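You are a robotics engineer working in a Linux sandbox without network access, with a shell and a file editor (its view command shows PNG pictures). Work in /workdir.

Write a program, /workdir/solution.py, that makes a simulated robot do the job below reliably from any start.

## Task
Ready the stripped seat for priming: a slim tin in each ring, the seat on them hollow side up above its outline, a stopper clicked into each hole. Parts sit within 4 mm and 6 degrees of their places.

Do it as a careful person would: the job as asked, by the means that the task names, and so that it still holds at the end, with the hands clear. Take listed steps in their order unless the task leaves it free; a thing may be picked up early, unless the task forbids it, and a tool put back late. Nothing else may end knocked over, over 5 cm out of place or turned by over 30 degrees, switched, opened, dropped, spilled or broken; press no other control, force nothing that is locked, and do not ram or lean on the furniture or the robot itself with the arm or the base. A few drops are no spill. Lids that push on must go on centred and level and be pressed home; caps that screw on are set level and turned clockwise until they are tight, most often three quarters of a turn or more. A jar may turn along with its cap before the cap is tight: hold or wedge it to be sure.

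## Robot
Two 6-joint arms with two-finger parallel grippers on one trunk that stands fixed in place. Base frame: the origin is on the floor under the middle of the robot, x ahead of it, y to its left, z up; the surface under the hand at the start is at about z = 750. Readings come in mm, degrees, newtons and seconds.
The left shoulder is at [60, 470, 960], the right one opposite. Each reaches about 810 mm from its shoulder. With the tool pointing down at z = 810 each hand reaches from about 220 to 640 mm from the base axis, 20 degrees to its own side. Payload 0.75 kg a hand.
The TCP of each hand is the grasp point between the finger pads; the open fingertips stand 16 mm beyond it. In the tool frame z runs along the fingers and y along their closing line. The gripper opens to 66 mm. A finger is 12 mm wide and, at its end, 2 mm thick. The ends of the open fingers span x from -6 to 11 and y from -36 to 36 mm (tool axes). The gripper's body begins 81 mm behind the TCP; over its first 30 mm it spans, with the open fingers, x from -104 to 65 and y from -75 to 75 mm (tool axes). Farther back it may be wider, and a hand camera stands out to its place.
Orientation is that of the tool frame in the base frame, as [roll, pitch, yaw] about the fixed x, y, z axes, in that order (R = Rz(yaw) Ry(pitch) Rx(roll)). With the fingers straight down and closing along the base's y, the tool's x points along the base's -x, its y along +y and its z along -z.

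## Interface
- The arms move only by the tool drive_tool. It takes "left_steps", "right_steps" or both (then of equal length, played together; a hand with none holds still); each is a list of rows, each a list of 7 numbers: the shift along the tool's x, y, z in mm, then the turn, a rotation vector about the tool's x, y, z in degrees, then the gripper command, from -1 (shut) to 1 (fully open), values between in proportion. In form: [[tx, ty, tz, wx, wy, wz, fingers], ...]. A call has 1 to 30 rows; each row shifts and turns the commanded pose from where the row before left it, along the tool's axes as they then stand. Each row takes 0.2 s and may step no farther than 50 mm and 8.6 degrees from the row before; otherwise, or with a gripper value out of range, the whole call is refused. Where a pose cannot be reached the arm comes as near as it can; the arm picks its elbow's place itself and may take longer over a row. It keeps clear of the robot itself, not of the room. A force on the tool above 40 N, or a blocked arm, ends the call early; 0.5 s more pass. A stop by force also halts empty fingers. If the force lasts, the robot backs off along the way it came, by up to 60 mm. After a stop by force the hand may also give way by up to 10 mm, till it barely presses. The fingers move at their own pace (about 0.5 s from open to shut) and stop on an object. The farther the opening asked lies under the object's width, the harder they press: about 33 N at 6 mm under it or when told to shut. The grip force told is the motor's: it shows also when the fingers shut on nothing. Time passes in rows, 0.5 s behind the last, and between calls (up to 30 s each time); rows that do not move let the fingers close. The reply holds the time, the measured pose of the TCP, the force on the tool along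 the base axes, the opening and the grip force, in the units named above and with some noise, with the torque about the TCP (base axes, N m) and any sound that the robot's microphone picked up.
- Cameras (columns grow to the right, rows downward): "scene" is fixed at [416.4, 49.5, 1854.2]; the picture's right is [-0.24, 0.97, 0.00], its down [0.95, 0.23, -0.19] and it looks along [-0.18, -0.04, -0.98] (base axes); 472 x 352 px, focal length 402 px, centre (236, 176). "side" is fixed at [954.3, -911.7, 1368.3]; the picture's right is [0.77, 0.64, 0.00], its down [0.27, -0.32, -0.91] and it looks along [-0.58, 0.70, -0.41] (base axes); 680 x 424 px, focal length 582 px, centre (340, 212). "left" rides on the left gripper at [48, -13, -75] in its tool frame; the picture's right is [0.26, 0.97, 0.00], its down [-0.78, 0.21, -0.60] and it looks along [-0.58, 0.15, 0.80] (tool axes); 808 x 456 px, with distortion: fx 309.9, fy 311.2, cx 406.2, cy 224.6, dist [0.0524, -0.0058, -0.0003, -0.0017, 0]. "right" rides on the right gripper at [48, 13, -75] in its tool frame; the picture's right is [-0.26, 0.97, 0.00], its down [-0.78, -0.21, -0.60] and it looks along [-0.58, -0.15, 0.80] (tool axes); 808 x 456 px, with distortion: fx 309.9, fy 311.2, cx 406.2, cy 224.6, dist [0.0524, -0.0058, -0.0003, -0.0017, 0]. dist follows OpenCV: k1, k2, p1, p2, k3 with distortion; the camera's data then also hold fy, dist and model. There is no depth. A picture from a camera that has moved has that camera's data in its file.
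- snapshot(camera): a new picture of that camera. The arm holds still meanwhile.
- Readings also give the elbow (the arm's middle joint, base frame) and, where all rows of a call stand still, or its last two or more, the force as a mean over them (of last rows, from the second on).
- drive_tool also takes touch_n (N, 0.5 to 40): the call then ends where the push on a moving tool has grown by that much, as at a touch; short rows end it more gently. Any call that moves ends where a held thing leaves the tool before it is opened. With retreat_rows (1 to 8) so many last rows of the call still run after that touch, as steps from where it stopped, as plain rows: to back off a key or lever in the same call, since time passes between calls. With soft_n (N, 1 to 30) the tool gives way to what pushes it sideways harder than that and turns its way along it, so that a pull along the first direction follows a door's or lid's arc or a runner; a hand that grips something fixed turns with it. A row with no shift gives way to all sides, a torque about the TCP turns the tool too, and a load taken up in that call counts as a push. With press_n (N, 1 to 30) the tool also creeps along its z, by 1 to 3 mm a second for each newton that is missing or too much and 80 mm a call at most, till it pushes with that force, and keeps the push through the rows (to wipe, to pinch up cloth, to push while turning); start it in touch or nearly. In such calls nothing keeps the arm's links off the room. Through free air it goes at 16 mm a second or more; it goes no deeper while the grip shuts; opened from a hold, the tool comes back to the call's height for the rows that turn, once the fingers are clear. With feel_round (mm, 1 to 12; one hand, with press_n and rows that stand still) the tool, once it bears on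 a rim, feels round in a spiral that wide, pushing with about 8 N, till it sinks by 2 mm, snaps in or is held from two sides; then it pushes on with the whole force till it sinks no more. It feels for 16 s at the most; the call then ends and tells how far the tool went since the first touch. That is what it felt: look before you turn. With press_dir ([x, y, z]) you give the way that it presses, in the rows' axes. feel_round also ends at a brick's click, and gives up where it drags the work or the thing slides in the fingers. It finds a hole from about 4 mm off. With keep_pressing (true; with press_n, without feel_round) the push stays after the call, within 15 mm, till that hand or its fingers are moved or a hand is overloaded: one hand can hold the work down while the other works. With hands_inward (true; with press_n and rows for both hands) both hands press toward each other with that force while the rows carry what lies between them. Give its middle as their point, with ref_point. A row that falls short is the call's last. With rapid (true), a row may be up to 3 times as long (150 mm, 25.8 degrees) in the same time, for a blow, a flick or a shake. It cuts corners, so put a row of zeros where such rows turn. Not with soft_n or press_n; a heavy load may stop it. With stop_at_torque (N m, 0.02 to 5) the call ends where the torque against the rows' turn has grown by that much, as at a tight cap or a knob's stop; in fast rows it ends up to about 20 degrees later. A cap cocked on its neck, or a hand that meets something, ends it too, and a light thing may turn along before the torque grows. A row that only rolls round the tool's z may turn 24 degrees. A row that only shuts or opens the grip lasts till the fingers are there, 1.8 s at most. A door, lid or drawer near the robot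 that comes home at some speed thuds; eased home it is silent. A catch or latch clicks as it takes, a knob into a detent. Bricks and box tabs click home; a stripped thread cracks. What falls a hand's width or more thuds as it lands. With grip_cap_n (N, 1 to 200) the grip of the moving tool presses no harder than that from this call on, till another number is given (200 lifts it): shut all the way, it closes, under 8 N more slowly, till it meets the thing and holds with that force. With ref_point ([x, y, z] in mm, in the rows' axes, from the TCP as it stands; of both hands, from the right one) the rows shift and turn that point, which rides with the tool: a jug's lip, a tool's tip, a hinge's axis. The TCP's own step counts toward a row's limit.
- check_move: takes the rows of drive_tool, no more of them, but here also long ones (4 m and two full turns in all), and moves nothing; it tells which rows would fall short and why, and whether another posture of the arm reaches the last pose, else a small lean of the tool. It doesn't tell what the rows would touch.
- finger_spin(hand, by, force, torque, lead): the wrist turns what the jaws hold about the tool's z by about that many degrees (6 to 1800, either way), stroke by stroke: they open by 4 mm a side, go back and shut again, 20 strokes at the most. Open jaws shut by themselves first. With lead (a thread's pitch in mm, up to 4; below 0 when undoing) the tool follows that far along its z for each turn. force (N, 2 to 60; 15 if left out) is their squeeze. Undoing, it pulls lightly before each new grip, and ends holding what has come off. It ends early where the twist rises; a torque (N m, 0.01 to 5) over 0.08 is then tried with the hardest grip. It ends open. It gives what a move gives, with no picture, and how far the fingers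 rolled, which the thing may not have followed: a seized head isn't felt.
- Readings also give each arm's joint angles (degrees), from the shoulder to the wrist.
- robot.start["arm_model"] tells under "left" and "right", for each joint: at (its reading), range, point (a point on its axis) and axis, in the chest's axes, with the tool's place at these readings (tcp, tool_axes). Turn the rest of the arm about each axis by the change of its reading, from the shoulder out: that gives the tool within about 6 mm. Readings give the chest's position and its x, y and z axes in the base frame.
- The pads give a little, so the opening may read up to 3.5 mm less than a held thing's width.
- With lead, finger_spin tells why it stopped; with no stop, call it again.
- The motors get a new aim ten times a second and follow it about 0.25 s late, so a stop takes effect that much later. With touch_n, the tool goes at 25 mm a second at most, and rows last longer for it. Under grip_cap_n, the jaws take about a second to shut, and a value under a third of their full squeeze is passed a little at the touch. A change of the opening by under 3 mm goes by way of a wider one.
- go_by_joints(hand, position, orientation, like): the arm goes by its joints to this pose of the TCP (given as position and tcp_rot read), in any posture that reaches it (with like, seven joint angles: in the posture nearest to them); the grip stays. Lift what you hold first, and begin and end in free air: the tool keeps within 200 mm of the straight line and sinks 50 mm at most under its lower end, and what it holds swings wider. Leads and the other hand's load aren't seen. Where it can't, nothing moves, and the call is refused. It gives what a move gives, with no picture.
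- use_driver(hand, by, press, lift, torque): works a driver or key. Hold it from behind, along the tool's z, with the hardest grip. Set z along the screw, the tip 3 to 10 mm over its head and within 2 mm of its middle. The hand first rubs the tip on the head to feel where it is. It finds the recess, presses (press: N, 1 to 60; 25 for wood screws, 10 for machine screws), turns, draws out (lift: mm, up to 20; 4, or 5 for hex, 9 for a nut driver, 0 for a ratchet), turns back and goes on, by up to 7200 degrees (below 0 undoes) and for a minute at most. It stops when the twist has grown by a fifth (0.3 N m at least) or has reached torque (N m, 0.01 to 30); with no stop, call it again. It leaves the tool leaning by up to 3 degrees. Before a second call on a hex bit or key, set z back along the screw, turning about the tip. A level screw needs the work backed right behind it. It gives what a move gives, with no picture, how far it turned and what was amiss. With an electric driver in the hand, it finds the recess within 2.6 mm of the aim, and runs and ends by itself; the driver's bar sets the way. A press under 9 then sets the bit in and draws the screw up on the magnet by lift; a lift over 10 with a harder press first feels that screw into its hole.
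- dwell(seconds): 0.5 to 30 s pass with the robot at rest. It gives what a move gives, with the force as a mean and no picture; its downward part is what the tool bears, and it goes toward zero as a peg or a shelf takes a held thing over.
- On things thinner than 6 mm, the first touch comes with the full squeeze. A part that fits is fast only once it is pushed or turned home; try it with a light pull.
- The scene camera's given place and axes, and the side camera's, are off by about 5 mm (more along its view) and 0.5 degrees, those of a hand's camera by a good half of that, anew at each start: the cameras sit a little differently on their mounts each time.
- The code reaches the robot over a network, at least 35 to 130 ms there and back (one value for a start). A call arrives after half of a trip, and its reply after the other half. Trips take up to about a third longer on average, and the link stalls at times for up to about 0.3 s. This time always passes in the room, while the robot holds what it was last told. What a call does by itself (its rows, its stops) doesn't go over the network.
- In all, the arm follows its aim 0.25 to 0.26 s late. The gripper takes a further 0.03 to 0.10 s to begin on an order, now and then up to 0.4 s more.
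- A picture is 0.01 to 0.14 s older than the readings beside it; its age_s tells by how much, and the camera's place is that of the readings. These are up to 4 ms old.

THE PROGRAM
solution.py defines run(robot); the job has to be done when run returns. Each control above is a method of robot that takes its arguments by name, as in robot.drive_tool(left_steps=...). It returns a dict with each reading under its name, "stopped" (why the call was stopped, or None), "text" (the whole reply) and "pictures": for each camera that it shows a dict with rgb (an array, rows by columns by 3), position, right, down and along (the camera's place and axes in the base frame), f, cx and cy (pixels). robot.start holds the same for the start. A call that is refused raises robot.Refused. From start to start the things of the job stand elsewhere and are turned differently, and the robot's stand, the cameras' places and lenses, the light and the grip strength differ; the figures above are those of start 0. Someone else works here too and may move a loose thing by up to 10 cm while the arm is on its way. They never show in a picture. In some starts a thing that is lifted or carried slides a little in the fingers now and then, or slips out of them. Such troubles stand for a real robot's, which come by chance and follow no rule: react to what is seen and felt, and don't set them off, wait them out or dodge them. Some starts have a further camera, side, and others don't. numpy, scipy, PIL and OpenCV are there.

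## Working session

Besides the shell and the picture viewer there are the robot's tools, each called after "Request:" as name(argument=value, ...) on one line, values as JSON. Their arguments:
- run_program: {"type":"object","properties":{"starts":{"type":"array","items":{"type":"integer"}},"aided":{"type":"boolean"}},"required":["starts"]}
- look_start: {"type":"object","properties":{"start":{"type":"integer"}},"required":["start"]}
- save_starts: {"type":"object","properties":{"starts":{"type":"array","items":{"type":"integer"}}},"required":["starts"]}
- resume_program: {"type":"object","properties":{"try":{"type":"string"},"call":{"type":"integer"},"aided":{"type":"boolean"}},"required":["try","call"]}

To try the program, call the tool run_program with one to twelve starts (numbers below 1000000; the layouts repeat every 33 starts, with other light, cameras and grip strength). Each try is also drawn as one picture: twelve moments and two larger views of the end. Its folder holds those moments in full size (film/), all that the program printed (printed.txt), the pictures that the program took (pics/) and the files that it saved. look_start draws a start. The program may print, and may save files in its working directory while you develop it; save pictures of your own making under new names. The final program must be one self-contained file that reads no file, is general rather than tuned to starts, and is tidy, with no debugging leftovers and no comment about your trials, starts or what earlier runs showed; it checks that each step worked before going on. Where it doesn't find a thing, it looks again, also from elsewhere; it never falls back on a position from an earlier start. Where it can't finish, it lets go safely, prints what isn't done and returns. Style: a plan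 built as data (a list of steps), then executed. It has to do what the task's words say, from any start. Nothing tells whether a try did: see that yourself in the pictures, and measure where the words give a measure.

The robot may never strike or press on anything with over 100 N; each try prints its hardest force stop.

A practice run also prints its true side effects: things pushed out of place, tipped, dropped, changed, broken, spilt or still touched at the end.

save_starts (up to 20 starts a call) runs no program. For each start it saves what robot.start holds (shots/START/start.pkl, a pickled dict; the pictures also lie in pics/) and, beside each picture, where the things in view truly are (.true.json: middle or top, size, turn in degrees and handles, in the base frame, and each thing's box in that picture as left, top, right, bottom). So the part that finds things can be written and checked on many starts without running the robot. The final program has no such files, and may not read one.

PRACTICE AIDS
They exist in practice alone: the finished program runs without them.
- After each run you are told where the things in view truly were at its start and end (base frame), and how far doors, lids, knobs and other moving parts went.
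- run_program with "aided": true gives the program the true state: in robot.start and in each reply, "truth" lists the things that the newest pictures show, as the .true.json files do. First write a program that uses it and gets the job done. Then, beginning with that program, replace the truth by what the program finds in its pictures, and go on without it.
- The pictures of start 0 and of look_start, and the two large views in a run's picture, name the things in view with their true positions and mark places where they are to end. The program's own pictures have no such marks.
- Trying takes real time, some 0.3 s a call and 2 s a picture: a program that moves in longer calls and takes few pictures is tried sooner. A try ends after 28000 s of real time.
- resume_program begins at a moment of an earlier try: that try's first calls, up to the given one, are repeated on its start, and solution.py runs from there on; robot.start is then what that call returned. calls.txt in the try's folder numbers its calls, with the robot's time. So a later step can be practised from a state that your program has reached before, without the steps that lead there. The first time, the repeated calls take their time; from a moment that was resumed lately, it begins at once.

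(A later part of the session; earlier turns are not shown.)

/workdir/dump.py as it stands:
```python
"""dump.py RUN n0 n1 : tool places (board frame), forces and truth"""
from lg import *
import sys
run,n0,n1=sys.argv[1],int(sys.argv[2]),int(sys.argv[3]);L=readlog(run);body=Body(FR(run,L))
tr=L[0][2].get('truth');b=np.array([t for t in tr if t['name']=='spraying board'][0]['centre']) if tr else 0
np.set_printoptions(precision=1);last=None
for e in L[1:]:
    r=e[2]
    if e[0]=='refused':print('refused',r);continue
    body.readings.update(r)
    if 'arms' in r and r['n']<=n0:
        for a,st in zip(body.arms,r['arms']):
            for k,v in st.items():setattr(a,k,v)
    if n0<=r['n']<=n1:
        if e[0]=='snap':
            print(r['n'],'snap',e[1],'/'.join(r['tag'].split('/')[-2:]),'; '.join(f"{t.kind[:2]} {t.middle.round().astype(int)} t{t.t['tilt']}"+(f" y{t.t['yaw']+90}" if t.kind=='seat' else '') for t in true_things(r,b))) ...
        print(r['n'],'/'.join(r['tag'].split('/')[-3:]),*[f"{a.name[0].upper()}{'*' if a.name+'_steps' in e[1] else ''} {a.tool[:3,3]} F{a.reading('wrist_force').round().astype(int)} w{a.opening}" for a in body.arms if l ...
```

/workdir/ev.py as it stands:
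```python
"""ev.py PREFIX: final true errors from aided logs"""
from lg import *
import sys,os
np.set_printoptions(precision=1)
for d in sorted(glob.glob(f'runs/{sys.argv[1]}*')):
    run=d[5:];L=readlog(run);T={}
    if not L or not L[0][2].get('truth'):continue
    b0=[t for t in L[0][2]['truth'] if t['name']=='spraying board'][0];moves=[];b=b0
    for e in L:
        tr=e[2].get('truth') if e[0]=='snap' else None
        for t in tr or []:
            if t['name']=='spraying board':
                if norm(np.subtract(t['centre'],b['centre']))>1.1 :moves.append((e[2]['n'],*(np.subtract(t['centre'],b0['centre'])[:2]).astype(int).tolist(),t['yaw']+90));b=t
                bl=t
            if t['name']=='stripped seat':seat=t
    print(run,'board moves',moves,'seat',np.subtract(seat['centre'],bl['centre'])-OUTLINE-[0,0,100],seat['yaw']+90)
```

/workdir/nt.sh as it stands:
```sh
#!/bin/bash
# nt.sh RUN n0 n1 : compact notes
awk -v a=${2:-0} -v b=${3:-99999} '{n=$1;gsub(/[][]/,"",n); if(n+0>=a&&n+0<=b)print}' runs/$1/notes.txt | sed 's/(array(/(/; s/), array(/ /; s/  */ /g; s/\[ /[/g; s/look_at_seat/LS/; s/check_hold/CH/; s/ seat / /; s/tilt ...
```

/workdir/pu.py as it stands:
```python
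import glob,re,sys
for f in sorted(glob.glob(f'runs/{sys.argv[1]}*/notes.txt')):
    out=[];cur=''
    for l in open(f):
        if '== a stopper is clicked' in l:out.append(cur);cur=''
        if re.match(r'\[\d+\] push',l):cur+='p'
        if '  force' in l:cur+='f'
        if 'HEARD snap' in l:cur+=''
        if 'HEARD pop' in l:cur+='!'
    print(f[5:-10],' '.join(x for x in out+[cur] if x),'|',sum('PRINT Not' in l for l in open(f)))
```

Request:
run_program(starts=[15,24,34,37,38,39,42,45,46,59,63,65], aided=true)

```text
start 15: the program ran to its end; ended at 548 s after 347 calls; force stops 0; side effects: none; picture: runs/020_start15/film.png
truly, at the start (base frame, mm): stripped seat middle [372.0, 378.0, 767.0], turned -90.0 degrees; slim tin middle [441.0, -191.0, 805.0], turned 89.0 degrees; slim tin middle [453.0, -107.0, 805.0], turned 124.0 degrees; masking stopper middle [367.0, -326.0, 757.0], turned 176.0 degrees; masking stopper middle [265.0, -114.0, 772.0], turned -96.0 degrees; masking stopper middle [352.0, -114.0, 772.0], turned 31.0 degrees; wire brush middle [522.0, -45.0, 770.0], turned -90.0 degrees; spraying board middle [372.0, 120.0, 759.0], turned -90.0 degrees; flat screwdriver middle [575.0, -50.0, 765.0], turned 92.0 degrees; rusty bolt middle [545.0, 450.0, 764.0], turned -90.0 degrees; cotton rag middle [576.0, 317.0, 756.0], its own corners [[620.0, 357.0, 753.0], [671.0, 257.0, 753.0], [518.0, 219.0, 753.0], [485.0, 383.0, 753.0]], 94% lying open; cordless drill wire brush middle [680.0, -63.0, 952.0], turned to 0.0 degrees (shut 0.0, open 360.0); sanding block middle [545.0, 150.0, 765.0], turned -86.0 degrees; rusty nut middle [525.0, 485.0, 752.0], turned -90.0 degrees; hub cap middle [575.0, -250.0, 782.0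], turned -70.0 degrees; cordless drill trigger middle [680.0, 77.0, 904.0], slid to -0.0 (shut 0.0, open 9.0)
truly, at the end (base frame, mm): stripped seat middle [373.0, 35.0, 859.0], turned -91.0 degrees; slim tin middle [372.0, -43.0, 805.0], turned 104.0 degrees; slim tin middle [373.0, 92.0, 805.0], turned 123.0 degrees; masking stopper middle [316.0, 98.0, 867.0], turned -15.0 degrees; masking stopper middle [371.0, -87.0, 867.0], turned -123.0 degrees; masking stopper middle [432.0, 96.0, 867.0], turned 120.0 degrees; rusty nut middle [525.0, 485.0, 752.0], turned -90.0 degrees; rusty bolt middle [545.0, 450.0, 764.0], turned -90.0 degrees; rusty washer middle [560.0, 488.0, 751.0], turned -90.0 degrees; steel parts dish middle [575.0, -418.0, 771.0], turned -90.0 degrees
truly, parts that move: cordless drill wire brush turns from 0 (shut) to 360 (open) degrees: 0 at the start, 0 to 0 on the way, 0 at the end; cordless drill trigger slides from 0 (shut) to 9 (open) mm: -0 at the start, -0 to -0 on the way, -0 at the end; cordless drill gear slider slides from 0 (shut) to 14 (open) mm: 0 at the start, 0 to 0 on the way, 0 at the end; cordless drill reversing slider slides from 0 (shut) to 6 (open) mm: 0 at the start, 0 to 0 on the way, 0 at the end
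Done: the seat is ready for priming.

start 24: the program ran to its end; ended at 598 s after 393 calls; force stops 0; side effects: none; picture: runs/020_start24/film.png
truly, at the start (base frame, mm): stripped seat middle [572.0, 327.0, 767.0], turned -90.0 degrees; slim tin middle [630.0, -162.0, 805.0], turned 92.0 degrees; slim tin middle [576.0, -443.0, 796.0], turned -8.0 degrees; masking stopper middle [574.0, -347.0, 772.0], turned 165.0 degrees; masking stopper middle [481.0, -215.0, 772.0], turned -32.0 degrees; masking stopper middle [652.0, -247.0, 772.0], turned -82.0 degrees; spraying board middle [572.0, 70.0, 759.0], turned -90.0 degrees
truly, at the end (base frame, mm): stripped seat middle [574.0, -14.0, 859.0], turned -89.0 degrees; slim tin middle [572.0, 43.0, 805.0], turned 77.0 degrees; slim tin middle [572.0, -93.0, 805.0], turned 20.0 degrees; masking stopper middle [515.0, 48.0, 867.0], turned 151.0 degrees; masking stopper middle [575.0, -136.0, 867.0], turned -3.0 degrees; masking stopper middle [631.0, 49.0, 867.0], turned -72.0 degrees
truly, parts that move: cordless drill gear slider slides from 0 (shut) to 14 (open) mm: 0 at the start, 0 to 0 on the way, 0 at the end; cordless drill reversing slider slides from 0 (shut) to 6 (open) mm: 0 at the start, 0 to 0 on the way, 0 at the end; cordless drill trigger slides from 0 (shut) to 9 (open) mm: -0 at the start, -0 to -0 on the way, -0 at the end; cordless drill wire brush turns from 0 (shut) to 360 (open) degrees: 0 at the start, 0 to 0 on the way, 0 at the end
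Not yet so that a stopper is clicked into the far rear hole: the fingers do not get round the stopper.
Done: the seat is ready for priming.

start 34: the program ran to its end; ended at 581 s after 378 calls; force stops 0; side effects: none; picture: runs/020_start34/film.png
truly, at the start (base frame, mm): stripped seat middle [442.0, 310.0, 767.0], turned -106.0 degrees; slim tin middle [539.0, -132.0, 805.0], turned -140.0 degrees; slim tin middle [486.0, -263.0, 805.0], turned -127.0 degrees; masking stopper middle [578.0, 5.0, 772.0], turned -95.0 degrees; masking stopper middle [392.0, 30.0, 772.0], turned -142.0 degrees; masking stopper middle [396.0, -40.0, 772.0], turned -108.0 degrees; spraying board middle [472.0, 70.0, 759.0], turned -90.0 degrees; sanding block middle [645.0, 100.0, 765.0], turned -86.0 degrees; wire brush middle [622.0, -95.0, 770.0], turned -90.0 degrees; cotton rag middle [676.0, 267.0, 756.0], its own corners [[720.0, 307.0, 753.0], [771.0, 207.0, 753.0], [618.0, 169.0, 753.0], [585.0, 333.0, 753.0]], 94% lying open
truly, at the end (base frame, mm): stripped seat middle [471.0, -17.0, 859.0], turned -91.0 degrees; slim tin middle [473.0, 43.0, 805.0], turned -125.0 degrees; slim tin middle [474.0, -94.0, 805.0], turned -113.0 degrees; masking stopper middle [469.0, -139.0, 867.0], turned -80.0 degrees; masking stopper middle [530.0, 44.0, 867.0], turned -167.0 degrees; masking stopper middle [414.0, 46.0, 867.0], turned -164.0 degrees
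truly, parts that move: cordless drill gear slider slides from 0 (shut) to 14 (open) mm: 0 at the start, 0 to 0 on the way, 0 at the end; cordless drill reversing slider slides from 0 (shut) to 6 (open) mm: 0 at the start, 0 to 0 on the way, 0 at the end; cordless drill trigger slides from 0 (shut) to 9 (open) mm: -0 at the start, -0 to -0 on the way, -0 at the end; cordless drill wire brush turns from 0 (shut) to 360 (open) degrees: 0 at the start, 0 to 0 on the way, 0 at the end
Done: the seat is ready for priming.

start 37: the program ran to its end; ended at 626 s after 397 calls; force stops 0; side effects: none; picture: runs/020_start37/film.png
truly, at the start (base frame, mm): stripped seat middle [522.0, 228.0, 767.0], turned -90.0 degrees; slim tin middle [453.0, -42.0, 805.0], turned -94.0 degrees; slim tin middle [524.0, -385.0, 805.0], turned -152.0 degrees; masking stopper middle [416.0, -143.0, 772.0], turned 73.0 degrees; masking stopper middle [415.0, -233.0, 772.0], turned -23.0 degrees; masking stopper middle [488.0, -148.0, 772.0], turned -123.0 degrees; spraying board middle [522.0, -30.0, 759.0], turned -90.0 degrees; wire brush middle [672.0, -195.0, 770.0], turned -90.0 degrees
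truly, at the end (base frame, mm): stripped seat middle [523.0, -116.0, 859.0], turned -91.0 degrees; slim tin middle [521.0, -57.0, 805.0], turned -94.0 degrees; slim tin middle [522.0, -192.0, 805.0], turned -138.0 degrees; masking stopper middle [582.0, -54.0, 867.0], turned 130.0 degrees; masking stopper middle [466.0, -53.0, 867.0], turned 84.0 degrees; masking stopper middle [521.0, -238.0, 867.0], turned -107.0 degrees
truly, parts that move: cordless drill gear slider slides from 0 (shut) to 14 (open) mm: 0 at the start, 0 to 0 on the way, 0 at the end; cordless drill reversing slider slides from 0 (shut) to 6 (open) mm: 0 at the start, 0 to 0 on the way, 0 at the end; cordless drill trigger slides from 0 (shut) to 9 (open) mm: -0 at the start, -0 to -0 on the way, -0 at the end; cordless drill wire brush turns from 0 (shut) to 360 (open) degrees: 0 at the start, 0 to 0 on the way, 0 at the end
Done: the seat is ready for priming.

start 38: the program ran to its end; ended at 638 s after 377 calls; force stops 0; side effects: none; picture: runs/020_start38/film.png
truly, at the start (base frame, mm): stripped seat middle [399.0, 249.0, 767.0], turned 78.0 degrees; slim tin middle [455.0, -445.0, 796.0], turned 170.0 degrees; slim tin middle [363.0, -470.0, 796.0], turned -79.0 degrees; masking stopper middle [370.0, -92.0, 772.0], turned -177.0 degrees; masking stopper middle [414.0, -311.0, 772.0], turned -17.0 degrees; masking stopper middle [390.0, -226.0, 772.0], turned -71.0 degrees; spraying board middle [422.0, 20.0, 759.0], turned -90.0 degrees; hub cap middle [625.0, -350.0, 782.0], turned -70.0 degrees; wire brush middle [572.0, -145.0, 770.0], turned -90.0 degrees; tricycle wheel middle [625.0, -350.0, 765.0], turned -70.0 degrees; cordless drill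 wire brush middle [730.0, -163.0, 952.0], turned to 0.0 degrees (shut 0.0, open 360.0); sanding block middle [595.0, 50.0, 765.0], turned -86.0 degrees; lid middle [760.0, -335.0, 869.0], turned -85.0 degrees; flat screwdriver middle [625.0, -150.0, 765.0], turned 92.0 degrees; steel parts dish middle [625.0, -518.0, 771.0], turned -90.0 degrees; cordless drill gear slider middle [730.0, -8.0, 988.0], slid to 0.0 (shut 0.0, open 14.0)
truly, at the end (base frame, mm): stripped seat middle [423.0, -65.0, 859.0], turned -90.0 degrees; slim tin middle [424.0, -7.0, 805.0], turned -144.0 degrees; slim tin middle [422.0, -143.0, 805.0], turned -35.0 degrees; masking stopper middle [481.0, -2.0, 867.0], turned -161.0 degrees; masking stopper middle [365.0, -3.0, 867.0], turned -61.0 degrees; masking stopper middle [424.0, -187.0, 867.0], turned -69.0 degrees; steel parts dish middle [625.0, -518.0, 771.0], turned -90.0 degrees
truly, parts that move: cordless drill wire brush turns from 0 (shut) to 360 (open) degrees: 0 at the start, 0 to 0 on the way, 0 at the end; cordless drill gear slider slides from 0 (shut) to 14 (open) mm: 0 at the start, 0 to 0 on the way, 0 at the end; cordless drill trigger slides from 0 (shut) to 9 (open) mm: -0 at the start, -0 to -0 on the way, -0 at the end; cordless drill reversing slider slides from 0 (shut) to 6 (open) mm: 0 at the start, 0 to 0 on the way, 0 at the end
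Done: the seat is ready for priming.

start 39: the program ran to its end; ended at 1005 s after 611 calls; force stops 1, the hardest at 40 N; side effects: none; picture: runs/020_start39/film.png
truly, at the start (base frame, mm): stripped seat middle [472.0, 228.0, 767.0], turned -90.0 degrees; slim tin middle [453.0, -518.0, 796.0], turned -57.0 degrees; slim tin middle [481.0, -129.0, 805.0], turned -111.0 degrees; masking stopper middle [548.0, -101.0, 772.0], turned -142.0 degrees; masking stopper middle [419.0, -117.0, 772.0], turned 65.0 degrees; masking stopper middle [444.0, -336.0, 772.0], turned 93.0 degrees; spraying board middle [472.0, -30.0, 759.0], turned -90.0 degrees; wire brush middle [622.0, -195.0, 770.0], turned -90.0 degrees; sanding block middle [645.0, 0.0, 765.0], turned -86.0 degrees; cotton rag middle [676.0, 167.0, 756.0], its own corners [[720.0, 207.0, 753.0], [771.0, 107.0, 753.0], [618.0, 69.0, 753.0], [585.0, 233.0, 753.0]], 94% lying open; flat screwdriver middle [675.0, -200.0, 765.0], turned 92.0 degrees; rusty bolt middle [645.0, 300.0, 764.0], turned -90.0 degrees; rusty nut middle [625.0, 335.0, 752.0], turned -90.0 degrees
truly, at the end (base frame, mm): stripped seat middle [472.0, -117.0, 859.0], turned -90.0 degrees; slim tin middle [473.0, -193.0, 805.0], turned -27.0 degrees; slim tin middle [472.0, -57.0, 805.0], turned -111.0 degrees; masking stopper middle [530.0, -54.0, 867.0], turned 120.0 degrees; masking stopper middle [414.0, -54.0, 867.0], turned 18.0 degrees; masking stopper middle [473.0, -238.0, 867.0], turned 107.0 degrees
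truly, parts that move: cordless drill gear slider slides from 0 (shut) to 14 (open) mm: 0 at the start, 0 to 0 on the way, 0 at the end; cordless drill reversing slider slides from 0 (shut) to 6 (open) mm: 0 at the start, 0 to 0 on the way, 0 at the end; cordless drill trigger slides from 0 (shut) to 9 (open) mm: -0 at the start, -0 to -0 on the way, -0 at the end; cordless drill wire brush turns from 0 (shut) to 360 (open) degrees: 0 at the start, 0 to 0 on the way, 0 at the end
Done: the seat is ready for priming.

start 42: the program ran to its end; ended at 770 s after 514 calls; force stops 0; side effects: none; picture: runs/020_start42/film.png
truly, at the start (base frame, mm): stripped seat middle [522.0, 377.0, 767.0], turned -90.0 degrees; slim tin middle [585.0, -102.0, 805.0], turned -42.0 degrees; slim tin middle [567.0, -262.0, 805.0], turned -90.0 degrees; masking stopper middle [486.0, 151.0, 772.0], turned 41.0 degrees; masking stopper middle [496.0, -367.0, 763.0], turned -94.0 degrees; masking stopper middle [588.0, -30.0, 772.0], turned 173.0 degrees; spraying board middle [522.0, 120.0, 759.0], turned -90.0 degrees
truly, at the end (base frame, mm): stripped seat middle [522.0, 35.0, 859.0], turned -90.0 degrees; slim tin middle [521.0, -44.0, 805.0], turned -26.0 degrees; slim tin middle [522.0, 92.0, 805.0], turned -91.0 degrees; masking stopper middle [464.0, 97.0, 867.0], turned 12.0 degrees; masking stopper middle [580.0, 97.0, 867.0], turned -21.0 degrees; masking stopper middle [521.0, -87.0, 867.0], turned -158.0 degrees
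truly, parts that move: cordless drill gear slider slides from 0 (shut) to 14 (open) mm: 0 at the start, 0 to 0 on the way, 0 at the end; cordless drill reversing slider slides from 0 (shut) to 6 (open) mm: 0 at the start, 0 to 0 on the way, 0 at the end; cordless drill trigger slides from 0 (shut) to 9 (open) mm: -0 at the start, -0 to -0 on the way, -0 at the end; cordless drill wire brush turns from 0 (shut) to 360 (open) degrees: 0 at the start, 0 to 0 on the way, 0 at the end
Not yet so that a tin stands in each ring: a tin is not where it was.
Done: the seat is ready for priming.

start 45: the program ran to its end; ended at 553 s after 360 calls; force stops 0; side effects: none; picture: runs/020_start45/film.png
truly, at the start (base frame, mm): stripped seat middle [337.0, 304.0, 767.0], turned -100.0 degrees; slim tin middle [366.0, -216.0, 805.0], turned 144.0 degrees; slim tin middle [354.0, -316.0, 805.0], turned 57.0 degrees; masking stopper middle [408.0, 21.0, 772.0], turned -87.0 degrees; masking stopper middle [400.0, -97.0, 772.0], turned 47.0 degrees; masking stopper middle [277.0, -122.0, 772.0], turned -41.0 degrees; spraying board middle [372.0, 20.0, 759.0], turned -90.0 degrees; wire brush middle [522.0, -145.0, 770.0], turned -90.0 degrees; flat screwdriver middle [575.0, -150.0, 765.0], turned 92.0 degrees; cordless drill wire brush middle [680.0, -163.0, 952.0], turned to 0.0 degrees (shut 0.0, open 360.0); sanding block middle [545.0, 50.0, 765.0], turned -86.0 degrees; cordless drill gear slider middle [680.0, -8.0, 988.0], slid to 0.0 (shut 0.0, open 14.0); cordless drill trigger middle [680.0, -23.0, 904.0], slid to -0.0 (shut 0.0, open 9.0); cordless drill middle [680.0, -18.0, 896.0], turned -90.0 degrees; hub cap middle [575.0,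 -350.0, 782.0], turned -70.0 degrees; cordless drill reversing slider middle [683.0, 1.0, 908.0], slid to 0.0 (shut 0.0, open 6.0)
truly, at the end (base frame, mm): stripped seat middle [373.0, -66.0, 859.0], turned -90.0 degrees; slim tin middle [372.0, -144.0, 805.0], turned 144.0 degrees; slim tin middle [372.0, -7.0, 805.0], turned 87.0 degrees; masking stopper middle [373.0, -187.0, 867.0], turned -26.0 degrees; masking stopper middle [315.0, -3.0, 867.0], turned 33.0 degrees; masking stopper middle [431.0, -3.0, 867.0], turned -40.0 degrees; steel parts dish middle [575.0, -518.0, 771.0], turned -90.0 degrees
truly, parts that move: cordless drill wire brush turns from 0 (shut) to 360 (open) degrees: 0 at the start, 0 to 0 on the way, 0 at the end; cordless drill gear slider slides from 0 (shut) to 14 (open) mm: 0 at the start, 0 to 0 on the way, 0 at the end; cordless drill trigger slides from 0 (shut) to 9 (open) mm: -0 at the start, -0 to -0 on the way, -0 at the end; cordless drill reversing slider slides from 0 (shut) to 6 (open) mm: 0 at the start, 0 to 0 on the way, 0 at the end
Done: the seat is ready for priming.

start 46: the program ran to its end; ended at 587 s after 368 calls; force stops 0; side effects: none; picture: runs/020_start46/film.png
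truly, at the start (base frame, mm): stripped seat middle [479.0, 257.0, 767.0], turned 109.0 degrees; slim tin middle [539.0, -31.0, 805.0], turned -44.0 degrees; slim tin middle [525.0, -268.0, 805.0], turned -50.0 degrees; masking stopper middle [458.0, 38.0, 772.0], turned 54.0 degrees; masking stopper middle [518.0, -416.0, 763.0], turned 67.0 degrees; masking stopper middle [457.0, -1.0, 772.0], turned 136.0 degrees; spraying board middle [522.0, 70.0, 759.0], turned -90.0 degrees; sanding block middle [695.0, 100.0, 765.0], turned -86.0 degrees; wire brush middle [672.0, -95.0, 770.0], turned -90.0 degrees; cotton rag middle [726.0, 267.0, 756.0], its own corners [[770.0, 307.0, 753.0], [821.0, 207.0, 753.0], [668.0, 169.0, 753.0], [635.0, 333.0, 753.0]], 94% lying open; hub cap middle [725.0, -300.0, 782.0], turned -70.0 degrees; flat screwdriver middle [725.0, -100.0, 765.0], turned 92.0 degrees; cordless drill middle [830.0, 32.0, 896.0], turned -90.0 degrees; tricycle wheel middle [725.0, -300.0, 765.0], turned -70.0 degrees; rusty bolt middle [695.0, 400.0, 764.0], turned -90.0 degrees
truly, at the end (base frame, mm): stripped seat middle [524.0, -17.0, 859.0], turned -91.0 degrees; slim tin middle [524.0, 42.0, 805.0], turned -14.0 degrees; slim tin middle [521.0, -94.0, 805.0], turned -35.0 degrees; masking stopper middle [521.0, -138.0, 867.0], turned 84.0 degrees; masking stopper middle [467.0, 47.0, 867.0], turned 52.0 degrees; masking stopper middle [583.0, 45.0, 867.0], turned 136.0 degrees
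truly, parts that move: cordless drill wire brush turns from 0 (shut) to 360 (open) degrees: 0 at the start, 0 to 0 on the way, 0 at the end; cordless drill trigger slides from 0 (shut) to 9 (open) mm: -0 at the start, -0 to -0 on the way, -0 at the end; cordless drill gear slider slides from 0 (shut) to 14 (open) mm: 0 at the start, 0 to 0 on the way, 0 at the end; cordless drill reversing slider slides from 0 (shut) to 6 (open) mm: 0 at the start, 0 to 0 on the way, 0 at the end
Done: the seat is ready for priming.

start 59: the program ran to its end; ended at 639 s after 395 calls; force stops 0; side effects: none; picture: runs/020_start59/film.png
truly, at the start (base frame, mm): stripped seat middle [522.0, 328.0, 767.0], turned -90.0 degrees; slim tin middle [511.0, -242.0, 805.0], turned -52.0 degrees; slim tin middle [532.0, -345.0, 805.0], turned -132.0 degrees; masking stopper middle [425.0, -8.0, 772.0], turned 47.0 degrees; masking stopper middle [433.0, -237.0, 772.0], turned 96.0 degrees; masking stopper middle [509.0, -99.0, 772.0], turned 140.0 degrees; spraying board middle [522.0, 70.0, 759.0], turned -90.0 degrees; wire brush middle [672.0, -95.0, 770.0], turned -90.0 degrees; hub cap middle [725.0, -300.0, 782.0], turned -70.0 degrees; tricycle wheel middle [725.0, -300.0, 765.0], turned -70.0 degrees; flat screwdriver middle [725.0, -100.0, 765.0], turned 92.0 degrees; sanding block middle [695.0, 100.0, 765.0], turned -86.0 degrees
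truly, at the end (base frame, mm): stripped seat middle [523.0, -15.0, 859.0], turned -89.0 degrees; slim tin middle [522.0, -92.0, 805.0], turned -37.0 degrees; slim tin middle [522.0, 44.0, 805.0], turned -131.0 degrees; masking stopper middle [524.0, -137.0, 867.0], turned 33.0 degrees; masking stopper middle [464.0, 46.0, 867.0], turned 141.0 degrees; masking stopper middle [580.0, 48.0, 867.0], turned 127.0 degrees
truly, parts that move: cordless drill gear slider slides from 0 (shut) to 14 (open) mm: 0 at the start, 0 to 0 on the way, 0 at the end; cordless drill reversing slider slides from 0 (shut) to 6 (open) mm: 0 at the start, 0 to 0 on the way, 0 at the end; cordless drill trigger slides from 0 (shut) to 9 (open) mm: -0 at the start, -0 to -0 on the way, -0 at the end; cordless drill wire brush turns from 0 (shut) to 360 (open) degrees: 0 at the start, 0 to 0 on the way, 0 at the end
Done: the seat is ready for priming.

start 63: the program ran to its end; ended at 668 s after 386 calls; force stops 0; side effects: none; picture: runs/020_start63/film.png
truly, at the start (base frame, mm): stripped seat middle [341.0, 394.0, 767.0], turned -101.0 degrees; slim tin middle [405.0, -432.0, 796.0], turned -33.0 degrees; slim tin middle [271.0, -31.0, 805.0], turned 4.0 degrees; masking stopper middle [253.0, -323.0, 763.0], turned 93.0 degrees; masking stopper middle [445.0, -9.0, 772.0], turned -89.0 degrees; masking stopper middle [291.0, -116.0, 772.0], turned -31.0 degrees; spraying board middle [372.0, 70.0, 759.0], turned -90.0 degrees; wire brush middle [522.0, -95.0, 770.0], turned -90.0 degrees; flat screwdriver middle [575.0, -100.0, 765.0], turned 92.0 degrees; sanding block middle [545.0, 100.0, 765.0], turned -86.0 degrees; cordless drill wire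 brush middle [680.0, -113.0, 952.0], turned to 0.0 degrees (shut 0.0, open 360.0); cordless drill trigger middle [680.0, 27.0, 904.0], slid to -0.0 (shut 0.0, open 9.0); cordless drill gear slider middle [680.0, 42.0, 988.0], slid to 0.0 (shut 0.0, open 14.0); cordless drill middle [680.0, 32.0, 896.0], turned -90.0 degrees; cordless drill reversing slider middle [683.0, 51.0, 908.0], slid to 0.0 (shut 0.0, open 6.0); hub cap middle [575.0, -300.0, 782.0], turned -70.0 degrees
truly, at the end (base frame, mm): stripped seat middle [372.0, -14.0, 859.0], turned -90.0 degrees; slim tin middle [372.0, -94.0, 805.0], turned 12.0 degrees; slim tin middle [373.0, 42.0, 805.0], turned -2.0 degrees; masking stopper middle [373.0, -136.0, 867.0], turned 0.0 degrees; masking stopper middle [430.0, 49.0, 867.0], turned -74.0 degrees; masking stopper middle [314.0, 48.0, 867.0], turned -106.0 degrees; rusty nut middle [525.0, 435.0, 752.0], turned -90.0 degrees; steel parts dish middle [575.0, -468.0, 771.0], turned -90.0 degrees; lid middle [715.0, -510.0, 985.0], turned -110.0 degrees; rusty washer middle [560.0, 438.0, 751.0], turned -90.0 degrees; rusty bolt middle [545.0, 400.0, 764.0], turned -90.0 degrees
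truly, parts that move: cordless drill wire brush turns from 0 (shut) to 360 (open) degrees: 0 at the start, 0 to 0 on the way, 0 at the end; cordless drill trigger slides from 0 (shut) to 9 (open) mm: -0 at the start, -0 to -0 on the way, -0 at the end; cordless drill gear slider slides from 0 (shut) to 14 (open) mm: 0 at the start, 0 to 0 on the way, 0 at the end; cordless drill reversing slider slides from 0 (shut) to 6 (open) mm: 0 at the start, 0 to 0 on the way, 0 at the end
Done: the seat is ready for priming.

start 65: the program ran to its end; ended at 569 s after 358 calls; force stops 0; side effects: none; picture: runs/020_start65/film.png
truly, at the start (base frame, mm): stripped seat middle [455.0, 379.0, 767.0], turned -90.0 degrees; slim tin middle [463.0, 166.0, 805.0], turned 101.0 degrees; slim tin middle [452.0, -325.0, 801.0], turned -156.0 degrees; masking stopper middle [393.0, -58.0, 772.0], turned 23.0 degrees; masking stopper middle [448.0, -229.0, 772.0], turned 149.0 degrees; masking stopper middle [484.0, -82.0, 772.0], turned -75.0 degrees; spraying board middle [472.0, 120.0, 759.0], turned -90.0 degrees; wire brush middle [622.0, -45.0, 770.0], turned -90.0 degrees; sanding block middle [645.0, 150.0, 765.0], turned -86.0 degrees; hub cap middle [675.0, -250.0, 782.0], turned -70.0 degrees; flat screwdriver middle [675.0, -50.0, 765.0], turned 92.0 degrees
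truly, at the end (base frame, mm): stripped seat middle [473.0, 34.0, 859.0], turned -91.0 degrees; slim tin middle [474.0, 91.0, 805.0], turned 86.0 degrees; slim tin middle [471.0, -45.0, 805.0], turned 159.0 degrees; masking stopper middle [416.0, 98.0, 867.0], turned -37.0 degrees; masking stopper middle [470.0, -87.0, 867.0], turned 150.0 degrees; masking stopper middle [532.0, 96.0, 867.0], turned -105.0 degrees
truly, parts that move: cordless drill gear slider slides from 0 (shut) to 14 (open) mm: 0 at the start, 0 to 0 on the way, 0 at the end; cordless drill reversing slider slides from 0 (shut) to 6 (open) mm: 0 at the start, 0 to 0 on the way, 0 at the end; cordless drill trigger slides from 0 (shut) to 9 (open) mm: -0 at the start, -0 to -0 on the way, -0 at the end; cordless drill wire brush turns from 0 (shut) to 360 (open) degrees: 0 at the start, 0 to 0 on the way, 0 at the end
Not yet so that the parts are found: a tin is not in sight.
Done: the seat is ready for priming.
```

```bash
cd /workdir; python pu.py 020; python ev.py 020 | cut -c1-200; grep -h "STOP [^N]\|pop\|thud" runs/020*/notes.txt | cut -c1-250
```

```text
020_start15 pfffpf pf p | 0
020_start24 p pf! p pf | 1
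020_start34 pf p p | 0
020_start37 pf p p | 0
020_start38 p p p | 0
020_start39 pfpfpf pf p | 0
020_start42 pf pf pf | 1
020_start45 pff pf p | 0
020_start46 pfpf pfpf p | 0
020_start59 pfpfffpf pf p | 0
020_start63 pf pf pfffp | 0
020_start65 pf pfpf p | 1
020_start15 board moves [] seat [1. 0. 0.] -1.0
020_start24 board moves [] seat [2. 1. 0.] 1.0
020_start34 board moves [] seat [-1. -2.  0.] -1.0
020_start37 board moves [] seat [ 1. -1.  0.] -1.0
020_start38 board moves [] seat [1. 0. 0.] 0.0
020_start39 board moves [] seat [ 0. -2.  0.] 0.0
020_start42 board moves [] seat [0. 0. 0.] 0.0
020_start45 board moves [] seat [ 1. -1.  0.] 0.0
020_start46 board moves [] seat [ 2. -2.  0.] -1.0
020_start59 board moves [] seat [1. 0. 0.] 1.0
020_start63 board moves [] seat [0. 1. 0.] 0.0
020_start65 board moves [] seat [ 1. -1.  0.] -1.0
[290] click_a_stopper/release/relax STOP None HEARD pop
[413] click_a_stopper/take/open_to/open_to STOP stopped in row 1 (right hand): the force on the tool passed its limit at 40 N (the readings are from after the stop); the commanded pose is now the measured one HEARD None
```

```bash
cd /workdir && ./nt.sh 020_start39 | grep -n "==\|STOP\|measure" | cut -c1-170 | tail -32
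```

```text
21:[89] == a tin stands in each ring clock 137.90 [0. 0. 0. 0. 0. 0. 1.1 0.5] [0.1 -0. -0.1 0.1 0.2 -0.1 1.2 0.5]
27:[115] == a tin stands in each ring clock 164.90 [0. 0. 0. 0. 0. 0. 1.1 0.5] [0.1 -0.2 -0.2 -0. 0.3 0.1 1.2 0.3]
33:[143] == the lies within reach of both hands clock 196.60 [0. 0. 0. 0. 0. 0. 1.1 0.5] [0.1 -0.3 0.2 -0.1 -0.1 0.2 1.1 0.6]
36:[164] == the lies within reach of both hands clock 239.10 [0.1 -0.4 0.3 -0.2 -0.2 0.1 1.1 0.4] [0. 0. 0. 0. 0. 0. 1. 0.6]
38:[167] == the lies on the tins clock 242.70 [0.2 -0.5 0.4 -0.2 -0.1 0.2 1.2 0.4] [0. 0. 0. 0. 0. 0. 1. 0.6]
41:[175] measure_seat [-48.4 95.5 7.8] yaw -23.7 | err [-0.4 -0.5 -0.2] yaw -24.0
48:[215] measure_seat [-2.5 -84.4 99.8] yaw -2.2 | err [-0.5 0.6 -0.2] yaw -2.0
49:[215] == the lies above its outline clock 343.80 [0.1 0. -0.3 -0.1 0.2 -0.1 1.2 0.4] [0. 0. 0. 0. 0. 0. 0.9 0.5]
52:[223] measure_seat [-2.5 -84.4 99.8] yaw -2.2 | err [-0.5 0.6 -0.2] yaw -2.0
57:[264] measure_seat [2.1 -86.1 99.8] yaw -0.9 | err [0.1 0.9 -0.2] yaw -1.0
58:[264] == the lies above its outline clock 426.60 [-0.1 -0. -0. 0. -0. -0.2 1.2 0.3] [0. 0. 0. 0. 0. 0. 0.8 0.4]
61:[272] measure_seat [2.2 -86.2 99.8] yaw -0.9 | err [0.2 0.8 -0.2] yaw -1.0
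66:[310] measure_seat [2.9 -85.7 99.8] yaw -0.1 | err [-0.1 0.3 -0.2] yaw 0.0
67:[310] == the lies above its outline clock 506.10 [-0. -0. -0. -0.1 -0.1 -0. 1.2 0.2] [0. 0. 0. 0. 0. 0. 0.7 0.5]
70:[318] measure_seat [2.9 -85.8 99.8] yaw -0.1 | err [-0.1 0.2 -0.2] yaw 0.0
75:[355] measure_seat [1.3 -87.1 99.8] yaw -0.2 | err [0.3 0.9 -0.2] yaw 0.0
76:[355] == the lies above its outline clock 585.60 [0. -0. 0.1 -0.1 -0. 0.1 1.2 0.4] [0. 0. 0. 0. 0. 0. 0.6 0.6]
79:[363] measure_seat [1.4 -86.9 99.8] yaw -0.2 | err [0.4 1.1 -0.2] yaw 0.0
84:[398] measure_seat [1. -85.2 99.9] yaw -0.2 | err [-0. 0.8 -0.1] yaw 0.0
85:[398] == a st is clicked into the far rear hole clock 663.20 [-0.1 0.1 -0.3 -0.1 0.2 -0.2 1.2 0.5] [0. 0. 0. 0. 0. 0. 0.6 0.5]
87:[413] click_a_st/take/open_to/open_to STOP stopped in row 1 (right hand): the force on the tool passed its limit at 40 N (the readings are from after the stop); the co
103:[457] click_a_st/push_in STOP None HEARD snap
106:[463] == a st is clicked into the near rear hole clock 750.50 [0. -0. 0.4 -0.1 -0.1 0. 1.2 0.5] [-0.1 0.5 0.5 1. 0.1 -0. 1.1 0.4]
115:[502] click_a_st/push_in STOP None HEARD snap
118:[508] == a st is clicked into the nose hole clock 824.90 [-0. -0.3 0.5 0.3 -0.2 -0.2 1.2 0.4] [-0.2 0.1 0.2 1.2 -0.6 -0.7 0.9 0.5]
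126:[541] click_a_st/push_in/slide STOP None HEARD snap
129:[547] == the still lies above its outline clock 882.00 [0. 0.2 -0.2 0. 0.3 0. 1.2 0.4] [-0.3 0.7 0.1 1. 0.2 -0.6 1.1 0.5]
132:[558] measure_seat [2.3 -86.4 99.9] yaw 0.6 | err [-0.7 -0.4 -0.1] yaw 1.0
133:[558] == the still lies above its outline clock 907.70 [0. 0. 0.1 -0.1 0.1 0. 1.2 0.4] [0. 0. 0. 0. 0. 0. 0.9 0.5]
136:[568] measure_seat [2.3 -86.3 99.9] yaw 0.5 | err [-0.7 -0.3 -0.1] yaw 1.0
141:[608] measure_seat [-0.5 -86.4 99.9] yaw -0.1 | err [-0.5 0.6 -0.1] yaw 0.0
142:[608] == the hands are clear clock 996.60 [-0.1 0. -0. -0.1 0.1 -0. 1.2 0.5] [0. 0. 0. 0. 0. 0. 0.8 0.5]
```

```bash
cd /workdir && python dump.py 020_start39 398 420 r | cut -c1-200; ./nt.sh 020_start39 398 420; python dump.py 020_start39 240 262 | cut -c1-200
```

```text
398 snap left measure_seat/look_at_seat se [  1 -86 100] t0 y0.0; ti [   0 -163   46] t0; ti [ -1 -26  46] t0; st [  76 -397   13] t0; st [  16 -366   13] t0; st [ -28 -306   13] t0
399 view/park/go R [-158.9 -607.3  291.5] F[-2  0 -1] w65.8  
400 view/park/go R [-158.9 -607.3  291.5] F[-2  1 -1] w65.8  
401 view/park/rejoin R [-158.9 -607.3  291.5] F[-1  2  0] w65.8  
402 view/travel/go R* [  93.4 -410.1  100.9] F[-10  -1   0] w65.8  
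403 snap right inspect/look se [  1 -86 100] t0 y0.0; ti [   0 -163   46] t0; ti [ -1 -26  46] t0; st [  76 -397   13] t0; st [  16 -366   13] t0; st [ -28 -306   13] t0
404 take/open_to/open_to R* [  94.6 -410.   101.1] F[-6  0  0] w28.1  
405 take/travel/go R* [  49.8 -422.3   58.7] F[2 1 2] w28.1  
406 snap right take/look se [  1 -86 100] t0 y0.0; ti [   0 -163   46] t0; ti [ -1 -26  46] t0; st [  76 -397   13] t0; st [  16 -366   13] t0; st [ -28 -306   13] t0
407 click_a_stopper/take/slide R* [  55.1 -414.1   45.9] F[-6  1  3] w28.1  
408 snap right take/look se [  1 -86 100] t0 y0.0; ti [   0 -163   46] t0; ti [ -1 -26  46] t0; st [  76 -397   13] t0; st [  16 -366   13] t0; st [ -28 -306   13] t0
409 click_a_stopper/take/slide R* [  60.8 -410.8   41.2] F[-5  1  4] w28.1  
410 click_a_stopper/take/settle R* [  61.2 -409.7   39.8] F[-6  0  4] w28.1  
411 click_a_stopper/take/slide R* [  73.4 -399.    25.4] F[-6  0  3] w28.1  
412 click_a_stopper/take/settle R* [  72.1 -398.2   22.8] F[ 1 -2  2] w28.1  
413 take/open_to/open_to R* [  71.9 -397.    23.7] F[-3  1  3] w12.1 stopped in row 1 (right hand): the force on the tool passed its limit at 40 N (the readings are from after the stop); the commanded
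414 click_a_stopper/take/slide R* [  74.6 -398.4   67. ] F[ 7  0 -5] w12.2  
415 snap right click_a_stopper/take se [  1 -86 100] t0 y0.0; ti [   0 -163   46] t0; ti [  0 -26  46] t0; st [  77 -397   57] t1; st [  17 -366   13] t0; st [ -28 -306   13] t0
416 click_a_stopper/travel/go R* [ 58.6 -23.  166.7] F[2 2 2] w12.1  
417 snap right click_a_stopper/look_at_seat se [  1 -86 100] t0 y0.0; ti [   0 -163   46] t0; ti [  0 -26  46] t0; st [ 59 -22 156] t3; st [  17 -366   13] t0; st [ -28 -306   13] t0
418 hold_seat_down/open_to/open_to R [ 58.4 -23.2 165.8] F[2 1 2] w12.1  
419 hold_seat_down/travel/go R [ 57.6 -23.  163.4] F[0 0 2] w12.1  
420 hold_seat_down/travel/go R [ 57.5 -23.  163. ] F[0 0 1] w12.1  
[398] LS left [0.7 -85. 99.9] yaw -0.2 | err [-0.3 1. -0.1] yaw 0.0 ([71, 204] [93., 57.]))
[398] measure_seat [1. -85.2 99.9] yaw -0.2 | err [-0. 0.8 -0.1] yaw 0.0
[398] == a st is clicked into the far rear hole clock 663.20 [-0.1 0.1 -0.3 -0.1 0.2 -0.2 1.2 0.5] [0. 0. 0. 0. 0. 0. 0.6 0.5]
[403] inspect right st [74.5 -396.8 14.6] tilt 1 | err [-1.5 0.2 1.6] tilt 0
[413] click_a_st/take/open_to/open_to STOP stopped in row 1 (right hand): the force on the tool passed its limit at 40 N (the readings are from after the stop); the comma
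[415] CH right [7.6 0.5 7.3] axis [-68.5 -1.2 -72.8] w 12.20 0.76 st [75.3 -397.9 57.8] tilt 2 | err [-1.7 -0.9 0.8] tilt 1
[417] LS right [1.3 -85.1 100. ] yaw 0.0 | err [0.3 0.9 -0. ] yaw 0.0 ([0, 125] [0., 68.]))
[417] CH right [6.8 -0. 9.6] axis [-73.1 -1.3 -68.3] w 12.10 0.74 st [59.1 -21. 155.8] tilt 4 | err [0.1 1. -0.2] tilt 3
240 grip_seat/pinch/settle L [ 10.4  66.9 115.4] F[-7  7  0] w22.6 R* [ -13.9 -235.2  131.3] F[-2 -2 -3] w21.4  
241 grip_seat/pinch/settle L [ 10.4  66.8 115.4] F[-7  7  0] w22.6 R* [ -11.7 -236.7  131.3] F[5 3 1] w21.4  
242 grip_seat/pinch/slide L [ 10.4  66.4 115.6] F[-6  7  0] w22.6 R* [ -12.9 -235.6  112.2] F[2 0 3] w21.4  
243 grip_seat/shut_on_rim/open_to L* [ 11.7  67.3 115.5] F[1 1 4] w3.4 R* [ -12.4 -236.5  111.7] F[ 2 -1 10] w3.2  
244 trim_the_seat/carry L* [ 12.6  66.5 115.4] F[2 0 6] w3.2 R* [  -5.3 -237.8  112.3] F[-9 -5 -1] w3.2  
245 trim_the_seat/centre_seat/carry L* [ 12.4  66.8 115.5] F[ 6 -4 -4] w3.2 R* [  -4.7 -237.6  112.9] F[-6 -6 -1] w3.2  
246 trim_the_seat/centre_seat/carry L* [ 11.8  67.  115.7] F[ 12 -10  -1] w3.2 R* [  -4.8 -237.5  111.8] F[4 0 4] w3.2  
247 trim_the_seat/centre_seat/carry L* [ 11.6  67.  115.7] F[10 -6 -3] w3.2 R* [  -4.7 -237.5  111.8] F[-6 -6  0] w3.2  
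248 trim_the_seat/centre_seat/carry L* [ 11.3  67.  115.5] F[-6 13 -2] w3.7 R* [  -4.4 -237.5  112.1] F[-3 -6 -4] w3.2  
249 trim_the_seat/centre_seat/carry L* [ 10.9  66.9 115.4] F[-8 14 -3] w3.7 R* [  -4.1 -237.4  112.4] F[-3 -6 -3] w3.2  
250 trim_the_seat/centre_seat/carry L* [ 11.3  66.4 115.5] F[-8 16 -1] w3.7 R* [  -4.4 -237.9  111.7] F[ 2 -4 -1] w3.2  
251 trim_the_seat/leave_seat/relax L* [ 11.5  66.2 115.7] F[-2  7  0] w3.7 R* [  -4.5 -238.   111.7] F[ 3 -2  0] w3.2  
252 trim_the_seat/leave_seat/open_to L* [  5.2  59.4 115.5] F[-5  6 -1] w21.5 R* [  -6. -235.  112.] F[3 2 0] w22.2  
253 trim_the_seat/leave_seat L* [-11.9  52.6 172.4] F[ 1 -1 -4] w21.5 R [  -6.  -234.8  112.1] F[2 2 0] w22.2  
254 trim_the_seat/leave_seat L [-12.1  52.6 173.5] F[ 2 -1 -4] w21.5 R* [  -7.6 -232.2  168.3] F[-1 -1 -5] w22.2  
255 view/park/go L* [-162.6  670.1  293.4] F[6 3 1] w21.5 R [  -6.7 -231.2  171.3] F[ 2  0 -2] w22.2  
256 view/park/rejoin L [-164.6  670.5  292.9] F[-4 -3 -2] w21.5 R [  -6.6 -231.2  171.6] F[ 2  1 -3] w22.2  
257 view/travel/go L [-164.5  670.8  293.1] F[-3 -2 -2] w21.5 R* [-111.3 -198.6  327.7] F[6 4 4] w22.2  
258 view/open_to/open_to L [-164.5  671.   293.2] F[-2 -2 -1] w21.5 R* [-112.5 -197.8  328. ] F[6 5 4] w66.0  
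259 snap right measure_seat/look_at_seat se [  2 -87 100] t0 y-1.0; ti [   0 -163   46] t0; ti [ -1 -26  46] t0; st [  76 -397   13] t0; st [  16 -366   13] t0; st [ -28 -306   13] t0
260 view/park/go L [-164.4  671.3  293.6] F[-2 -2 -1] w21.5 R* [-155.5 -606.   286.5] F[ 0 -1  2] w66.0  
261 view/park/rejoin L [-164.4  671.3  293.6] F[-2 -2 -1] w21.5 R [-157.7 -607.8  286.1] F[-3  2 -4] w66.0  
262 view/travel/go L* [-184.3   14.3  285. ] F[-3  7 -1] w21.5 R [-157.3 -608.   287.6] F[-2  0 -1] w66.0  
```

```bash
cd /workdir && ./nt.sh 020_start24 190 300 | cut -c1-150 | grep -v LS; n=$(grep "PRINT Not" runs/020_start24/notes.txt | sed 's/^\[\([0-9]*\)\].*/\1/'); python dump.py 020_start24 $((n-12)) $((n+2)) r | cut -c1-200;  python dump.py 020_start24 286 292 | cut -c1-200
```

```text
[190] measure_seat [-0.2 -84.6 99.9] yaw -0.3 | err [-0.2 0.4 -0.1] yaw 0.0
[190] == a st is clicked into the far rear hole clock 311.20 [-0. 0.1 -0.3 -0. 0.1 -0.1 1. 0.3] [0. 0. 0. 0. 0. 0. 1.3 0.4]
[192] inspect left st [-1.5 -68.6 109.1] tilt 1 | err [-2.5 1.4 1.1] tilt 0
[202] PRINT Not yet so that a st is clicked into the far rear hole: the fingers do not get round the st.
[202] == the parts are found clock 322.60 [-0.1 -0.3 0.1 0.2 0.3 -0.4 1.2 0.3] [0. 0. 0. 0. 0. 0. 1.3 0.4]
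[212] [1.5 -84.2 100. ] yaw 0.2 | err [1.5 0.8 0. ] yaw 0.0
[212] tin [-1.5 -27.5 45.4] tilt 1 | err [-0.5 -0.5 -0.6] tilt 0
[212] tin [-1.6 -163.6 45.3] tilt 1 | err [-0.6 -0.6 -0.7] tilt 0
[212] st [1.2 -69.7 106.8] tilt 1 | err [0.2 0.3 -1.2] tilt 0
[212] st [-90.8 -284.6 11.3] tilt 1 | err [0.2 0.4 -1.7] tilt 0
[212] st [1.1 -415.3 14.4] | err [-0.9 1.7 1.4] tilt 0
[212] == the lies above its outline clock 339.00 [0. 0. 0. 0. 0. 0. 1.1 0.4] [0. -0.1 0.3 0.2 -0.3 -0.1 1.2 0.4]
[219] measure_seat [-0.1 -84.6 99.9] yaw -0.3 | err [-0.1 0.4 -0.1] yaw 0.0
[219] == a st is clicked into the far rear hole clock 364.00 [-0. 0.1 -0.3 0.1 0.1 -0. 1.2 0.5] [0. 0. 0. 0. 0. 0. 1.2 0.6]
[221] inspect left st [-1.5 -68.4 109. ] tilt 1 | err [-2.5 1.6 1. ] tilt 0
[232] CH left [5.9 -0.1 10.7] axis [-66.3 1.2 -74.8] w 12.00 0.80 st [0. -67.9 140.6] tilt 1 | err [-2. 1.1 -0.4] tilt 1
[234] CH left [5.8 0. 11. ] axis [-67.1 1.6 -74.1] w 12.00 0.81 st [58.3 -24. 149.4] tilt 1 | err [-0.7 -0. 0.4] tilt 0
[241] CH left [5.9 0. 10.8] axis [-66.6 1.5 -74.5] w 12.00 0.79 st [60.1 -23.1 149.5] tilt 1 | err [0.1 -0.1 0.5] tilt 0
[245] click_a_st/push_in/slide STOP None HEARD snap
[245] push 0 0 [0.3 0.3 7.8] [-0.1 0.5 0.6] True
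[251] == a st is clicked into the near rear hole clock 400.20 [0.1 -0.4 0.6 -0.1 0. 0.1 1.2 0.3] [-0. -0.1 0.3 -0.1 0.1 0.1 1.2 0.5]
[256] inspect right st [2.3 -416.2 13.7] | err [0.3 0.8 0.7] tilt 0
[267] CH right [6.7 -0.1 11.4] axis [-72.2 -0.3 -69.2] w 11.70 0.81 st [1.1 -415.9 51.5] tilt 1 | err [1.1 1.1 -0.5] tilt 0
[269] CH right [7.1 -0. 10.6] axis [-69.9 -0.2 -71.5] w 11.60 0.81 st [-61.1 -21.7 150.4] tilt 2 | err [-0.1 1.3 0.4] tilt 0
[278] CH right [7. 0. 10.9] axis [-71.8 -0.1 -69.6] w 11.60 0.82 st [-59.5 -20.9 150.4] | err [0.5 1.1 0.4] tilt 0
[288] push 0 0 [-1.4 -0.4 7.2] [1.8 2. 2.1] False
[289] click_a_st/push_in STOP None HEARD snap
[289] force 5 [0.6 1.1 0.1] True
[290] click_a_st/release/relax STOP None HEARD pop
[295] == a st is clicked into the near rear hole clock 461.20 [-0. -0.2 0.1 0.3 -0.1 -0.1 1.1 0.2] [0.1 0.1 -0.6 -0.1 0.4 0. 1.4 0.5]
190 snap left measure_seat/look_at_seat se [  0 -85 100] t0 y0.0; ti [ -1 -27  46] t0; ti [  -1 -163   46] t0; st [   2 -417   13] t0; st [ -91 -285   13] t0; st [  1 -70 108] t0
191 view/travel/go R [-262.  -710.9  289.5] F[-1  1 -1] w65.5  
192 snap left inspect/look se [  0 -85 100] t0 y0.0; ti [ -1 -27  46] t0; ti [  -1 -163   46] t0; st [   2 -417   13] t0; st [ -91 -285   13] t0; st [  1 -70 108] t0
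193 take/open_to/open_to R [-262.  -711.3  289.9] F[-4  2 -3] w65.5  
194 take/travel/go R [-261.9 -711.4  290. ] F[-3  2 -2] w65.5  
195 snap left take/look se [  0 -85 100] t0 y0.0; ti [ -1 -27  46] t0; ti [  -1 -163   46] t0; st [   2 -417   13] t0; st [ -91 -285   13] t0; st [  1 -70 108] t0
196 click_a_stopper/take/slide R [-261.8 -711.4  290.1] F[-3  1 -2] w65.5  
197 snap left take/look se [  0 -85 100] t0 y0.0; ti [ -1 -27  46] t0; ti [  -1 -163   46] t0; st [   2 -417   13] t0; st [ -91 -285   13] t0; st [  1 -70 108] t0
198 click_a_stopper/take/slide R [-261.7 -711.4  290.2] F[-3  1 -1] w65.5  
199 click_a_stopper/take/slide R [-261.6 -711.5  290.3] F[-2  1 -2] w65.5  
200 click_a_stopper/take/settle R [-261.5 -711.5  290.4] F[-3  0 -1] w65.5  
201 click_a_stopper/take/settle R [-261.5 -711.3  290.4] F[-2  1 -1] w65.5  
202 click_a_stopper/take/settle R [-261.4 -711.3  290.4] F[-3  2 -2] w65.5  
203 overview/park/go R [-261.1 -711.3  290.6] F[-2  1 -1] w65.5  
204 overview/park/go R [-261.1 -711.3  290.6] F[-2  0 -1] w65.5  
286 click_a_stopper/push_in/settle L [ 13.5 -23.6 111.8] F[ 4 -3 12] w0.0 R* [-61.5 -23.3 127.4] F[ 7 11 -2] w11.6  
287 click_a_stopper/push_in/settle L [ 13.6 -23.5 111.8] F[ 3 -3 12] w0.0 R* [-61.7 -23.5 127.7] F[-4 -6  1] w11.6  
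288 click_a_stopper/push_in/slide L [ 13.6 -23.4 111.8] F[ 3 -2 12] w0.0 R* [-58.6 -21.1 122.5] F[ -9 -12   3] w11.6  
289 click_a_stopper/push_in L [ 13.7 -23.3 111.8] F[ 3 -2 12] w0.0 R* [-59.7 -21.9 120.6] F[ 7 10  0] w11.6  snap
290 click_a_stopper/release/relax L [ 13.7 -23.3 111.8] F[ 2 -1 12] w0.0 R* [-59.5 -21.6 123.5] F[-4 -4 -2] w11.6  pop
291 release/open_to/open_to L [ 13.7 -23.3 111.8] F[ 3 -2 11] w0.0 R* [-58.9 -21.9 124. ] F[-1 -2 -3] w40.0  
292 click_a_stopper/release L [ 13.7 -23.2 111.8] F[ 2 -1 13] w0.0 R* [-83.6 -35.8 159. ] F[ 7  9 -2] w40.0  
```

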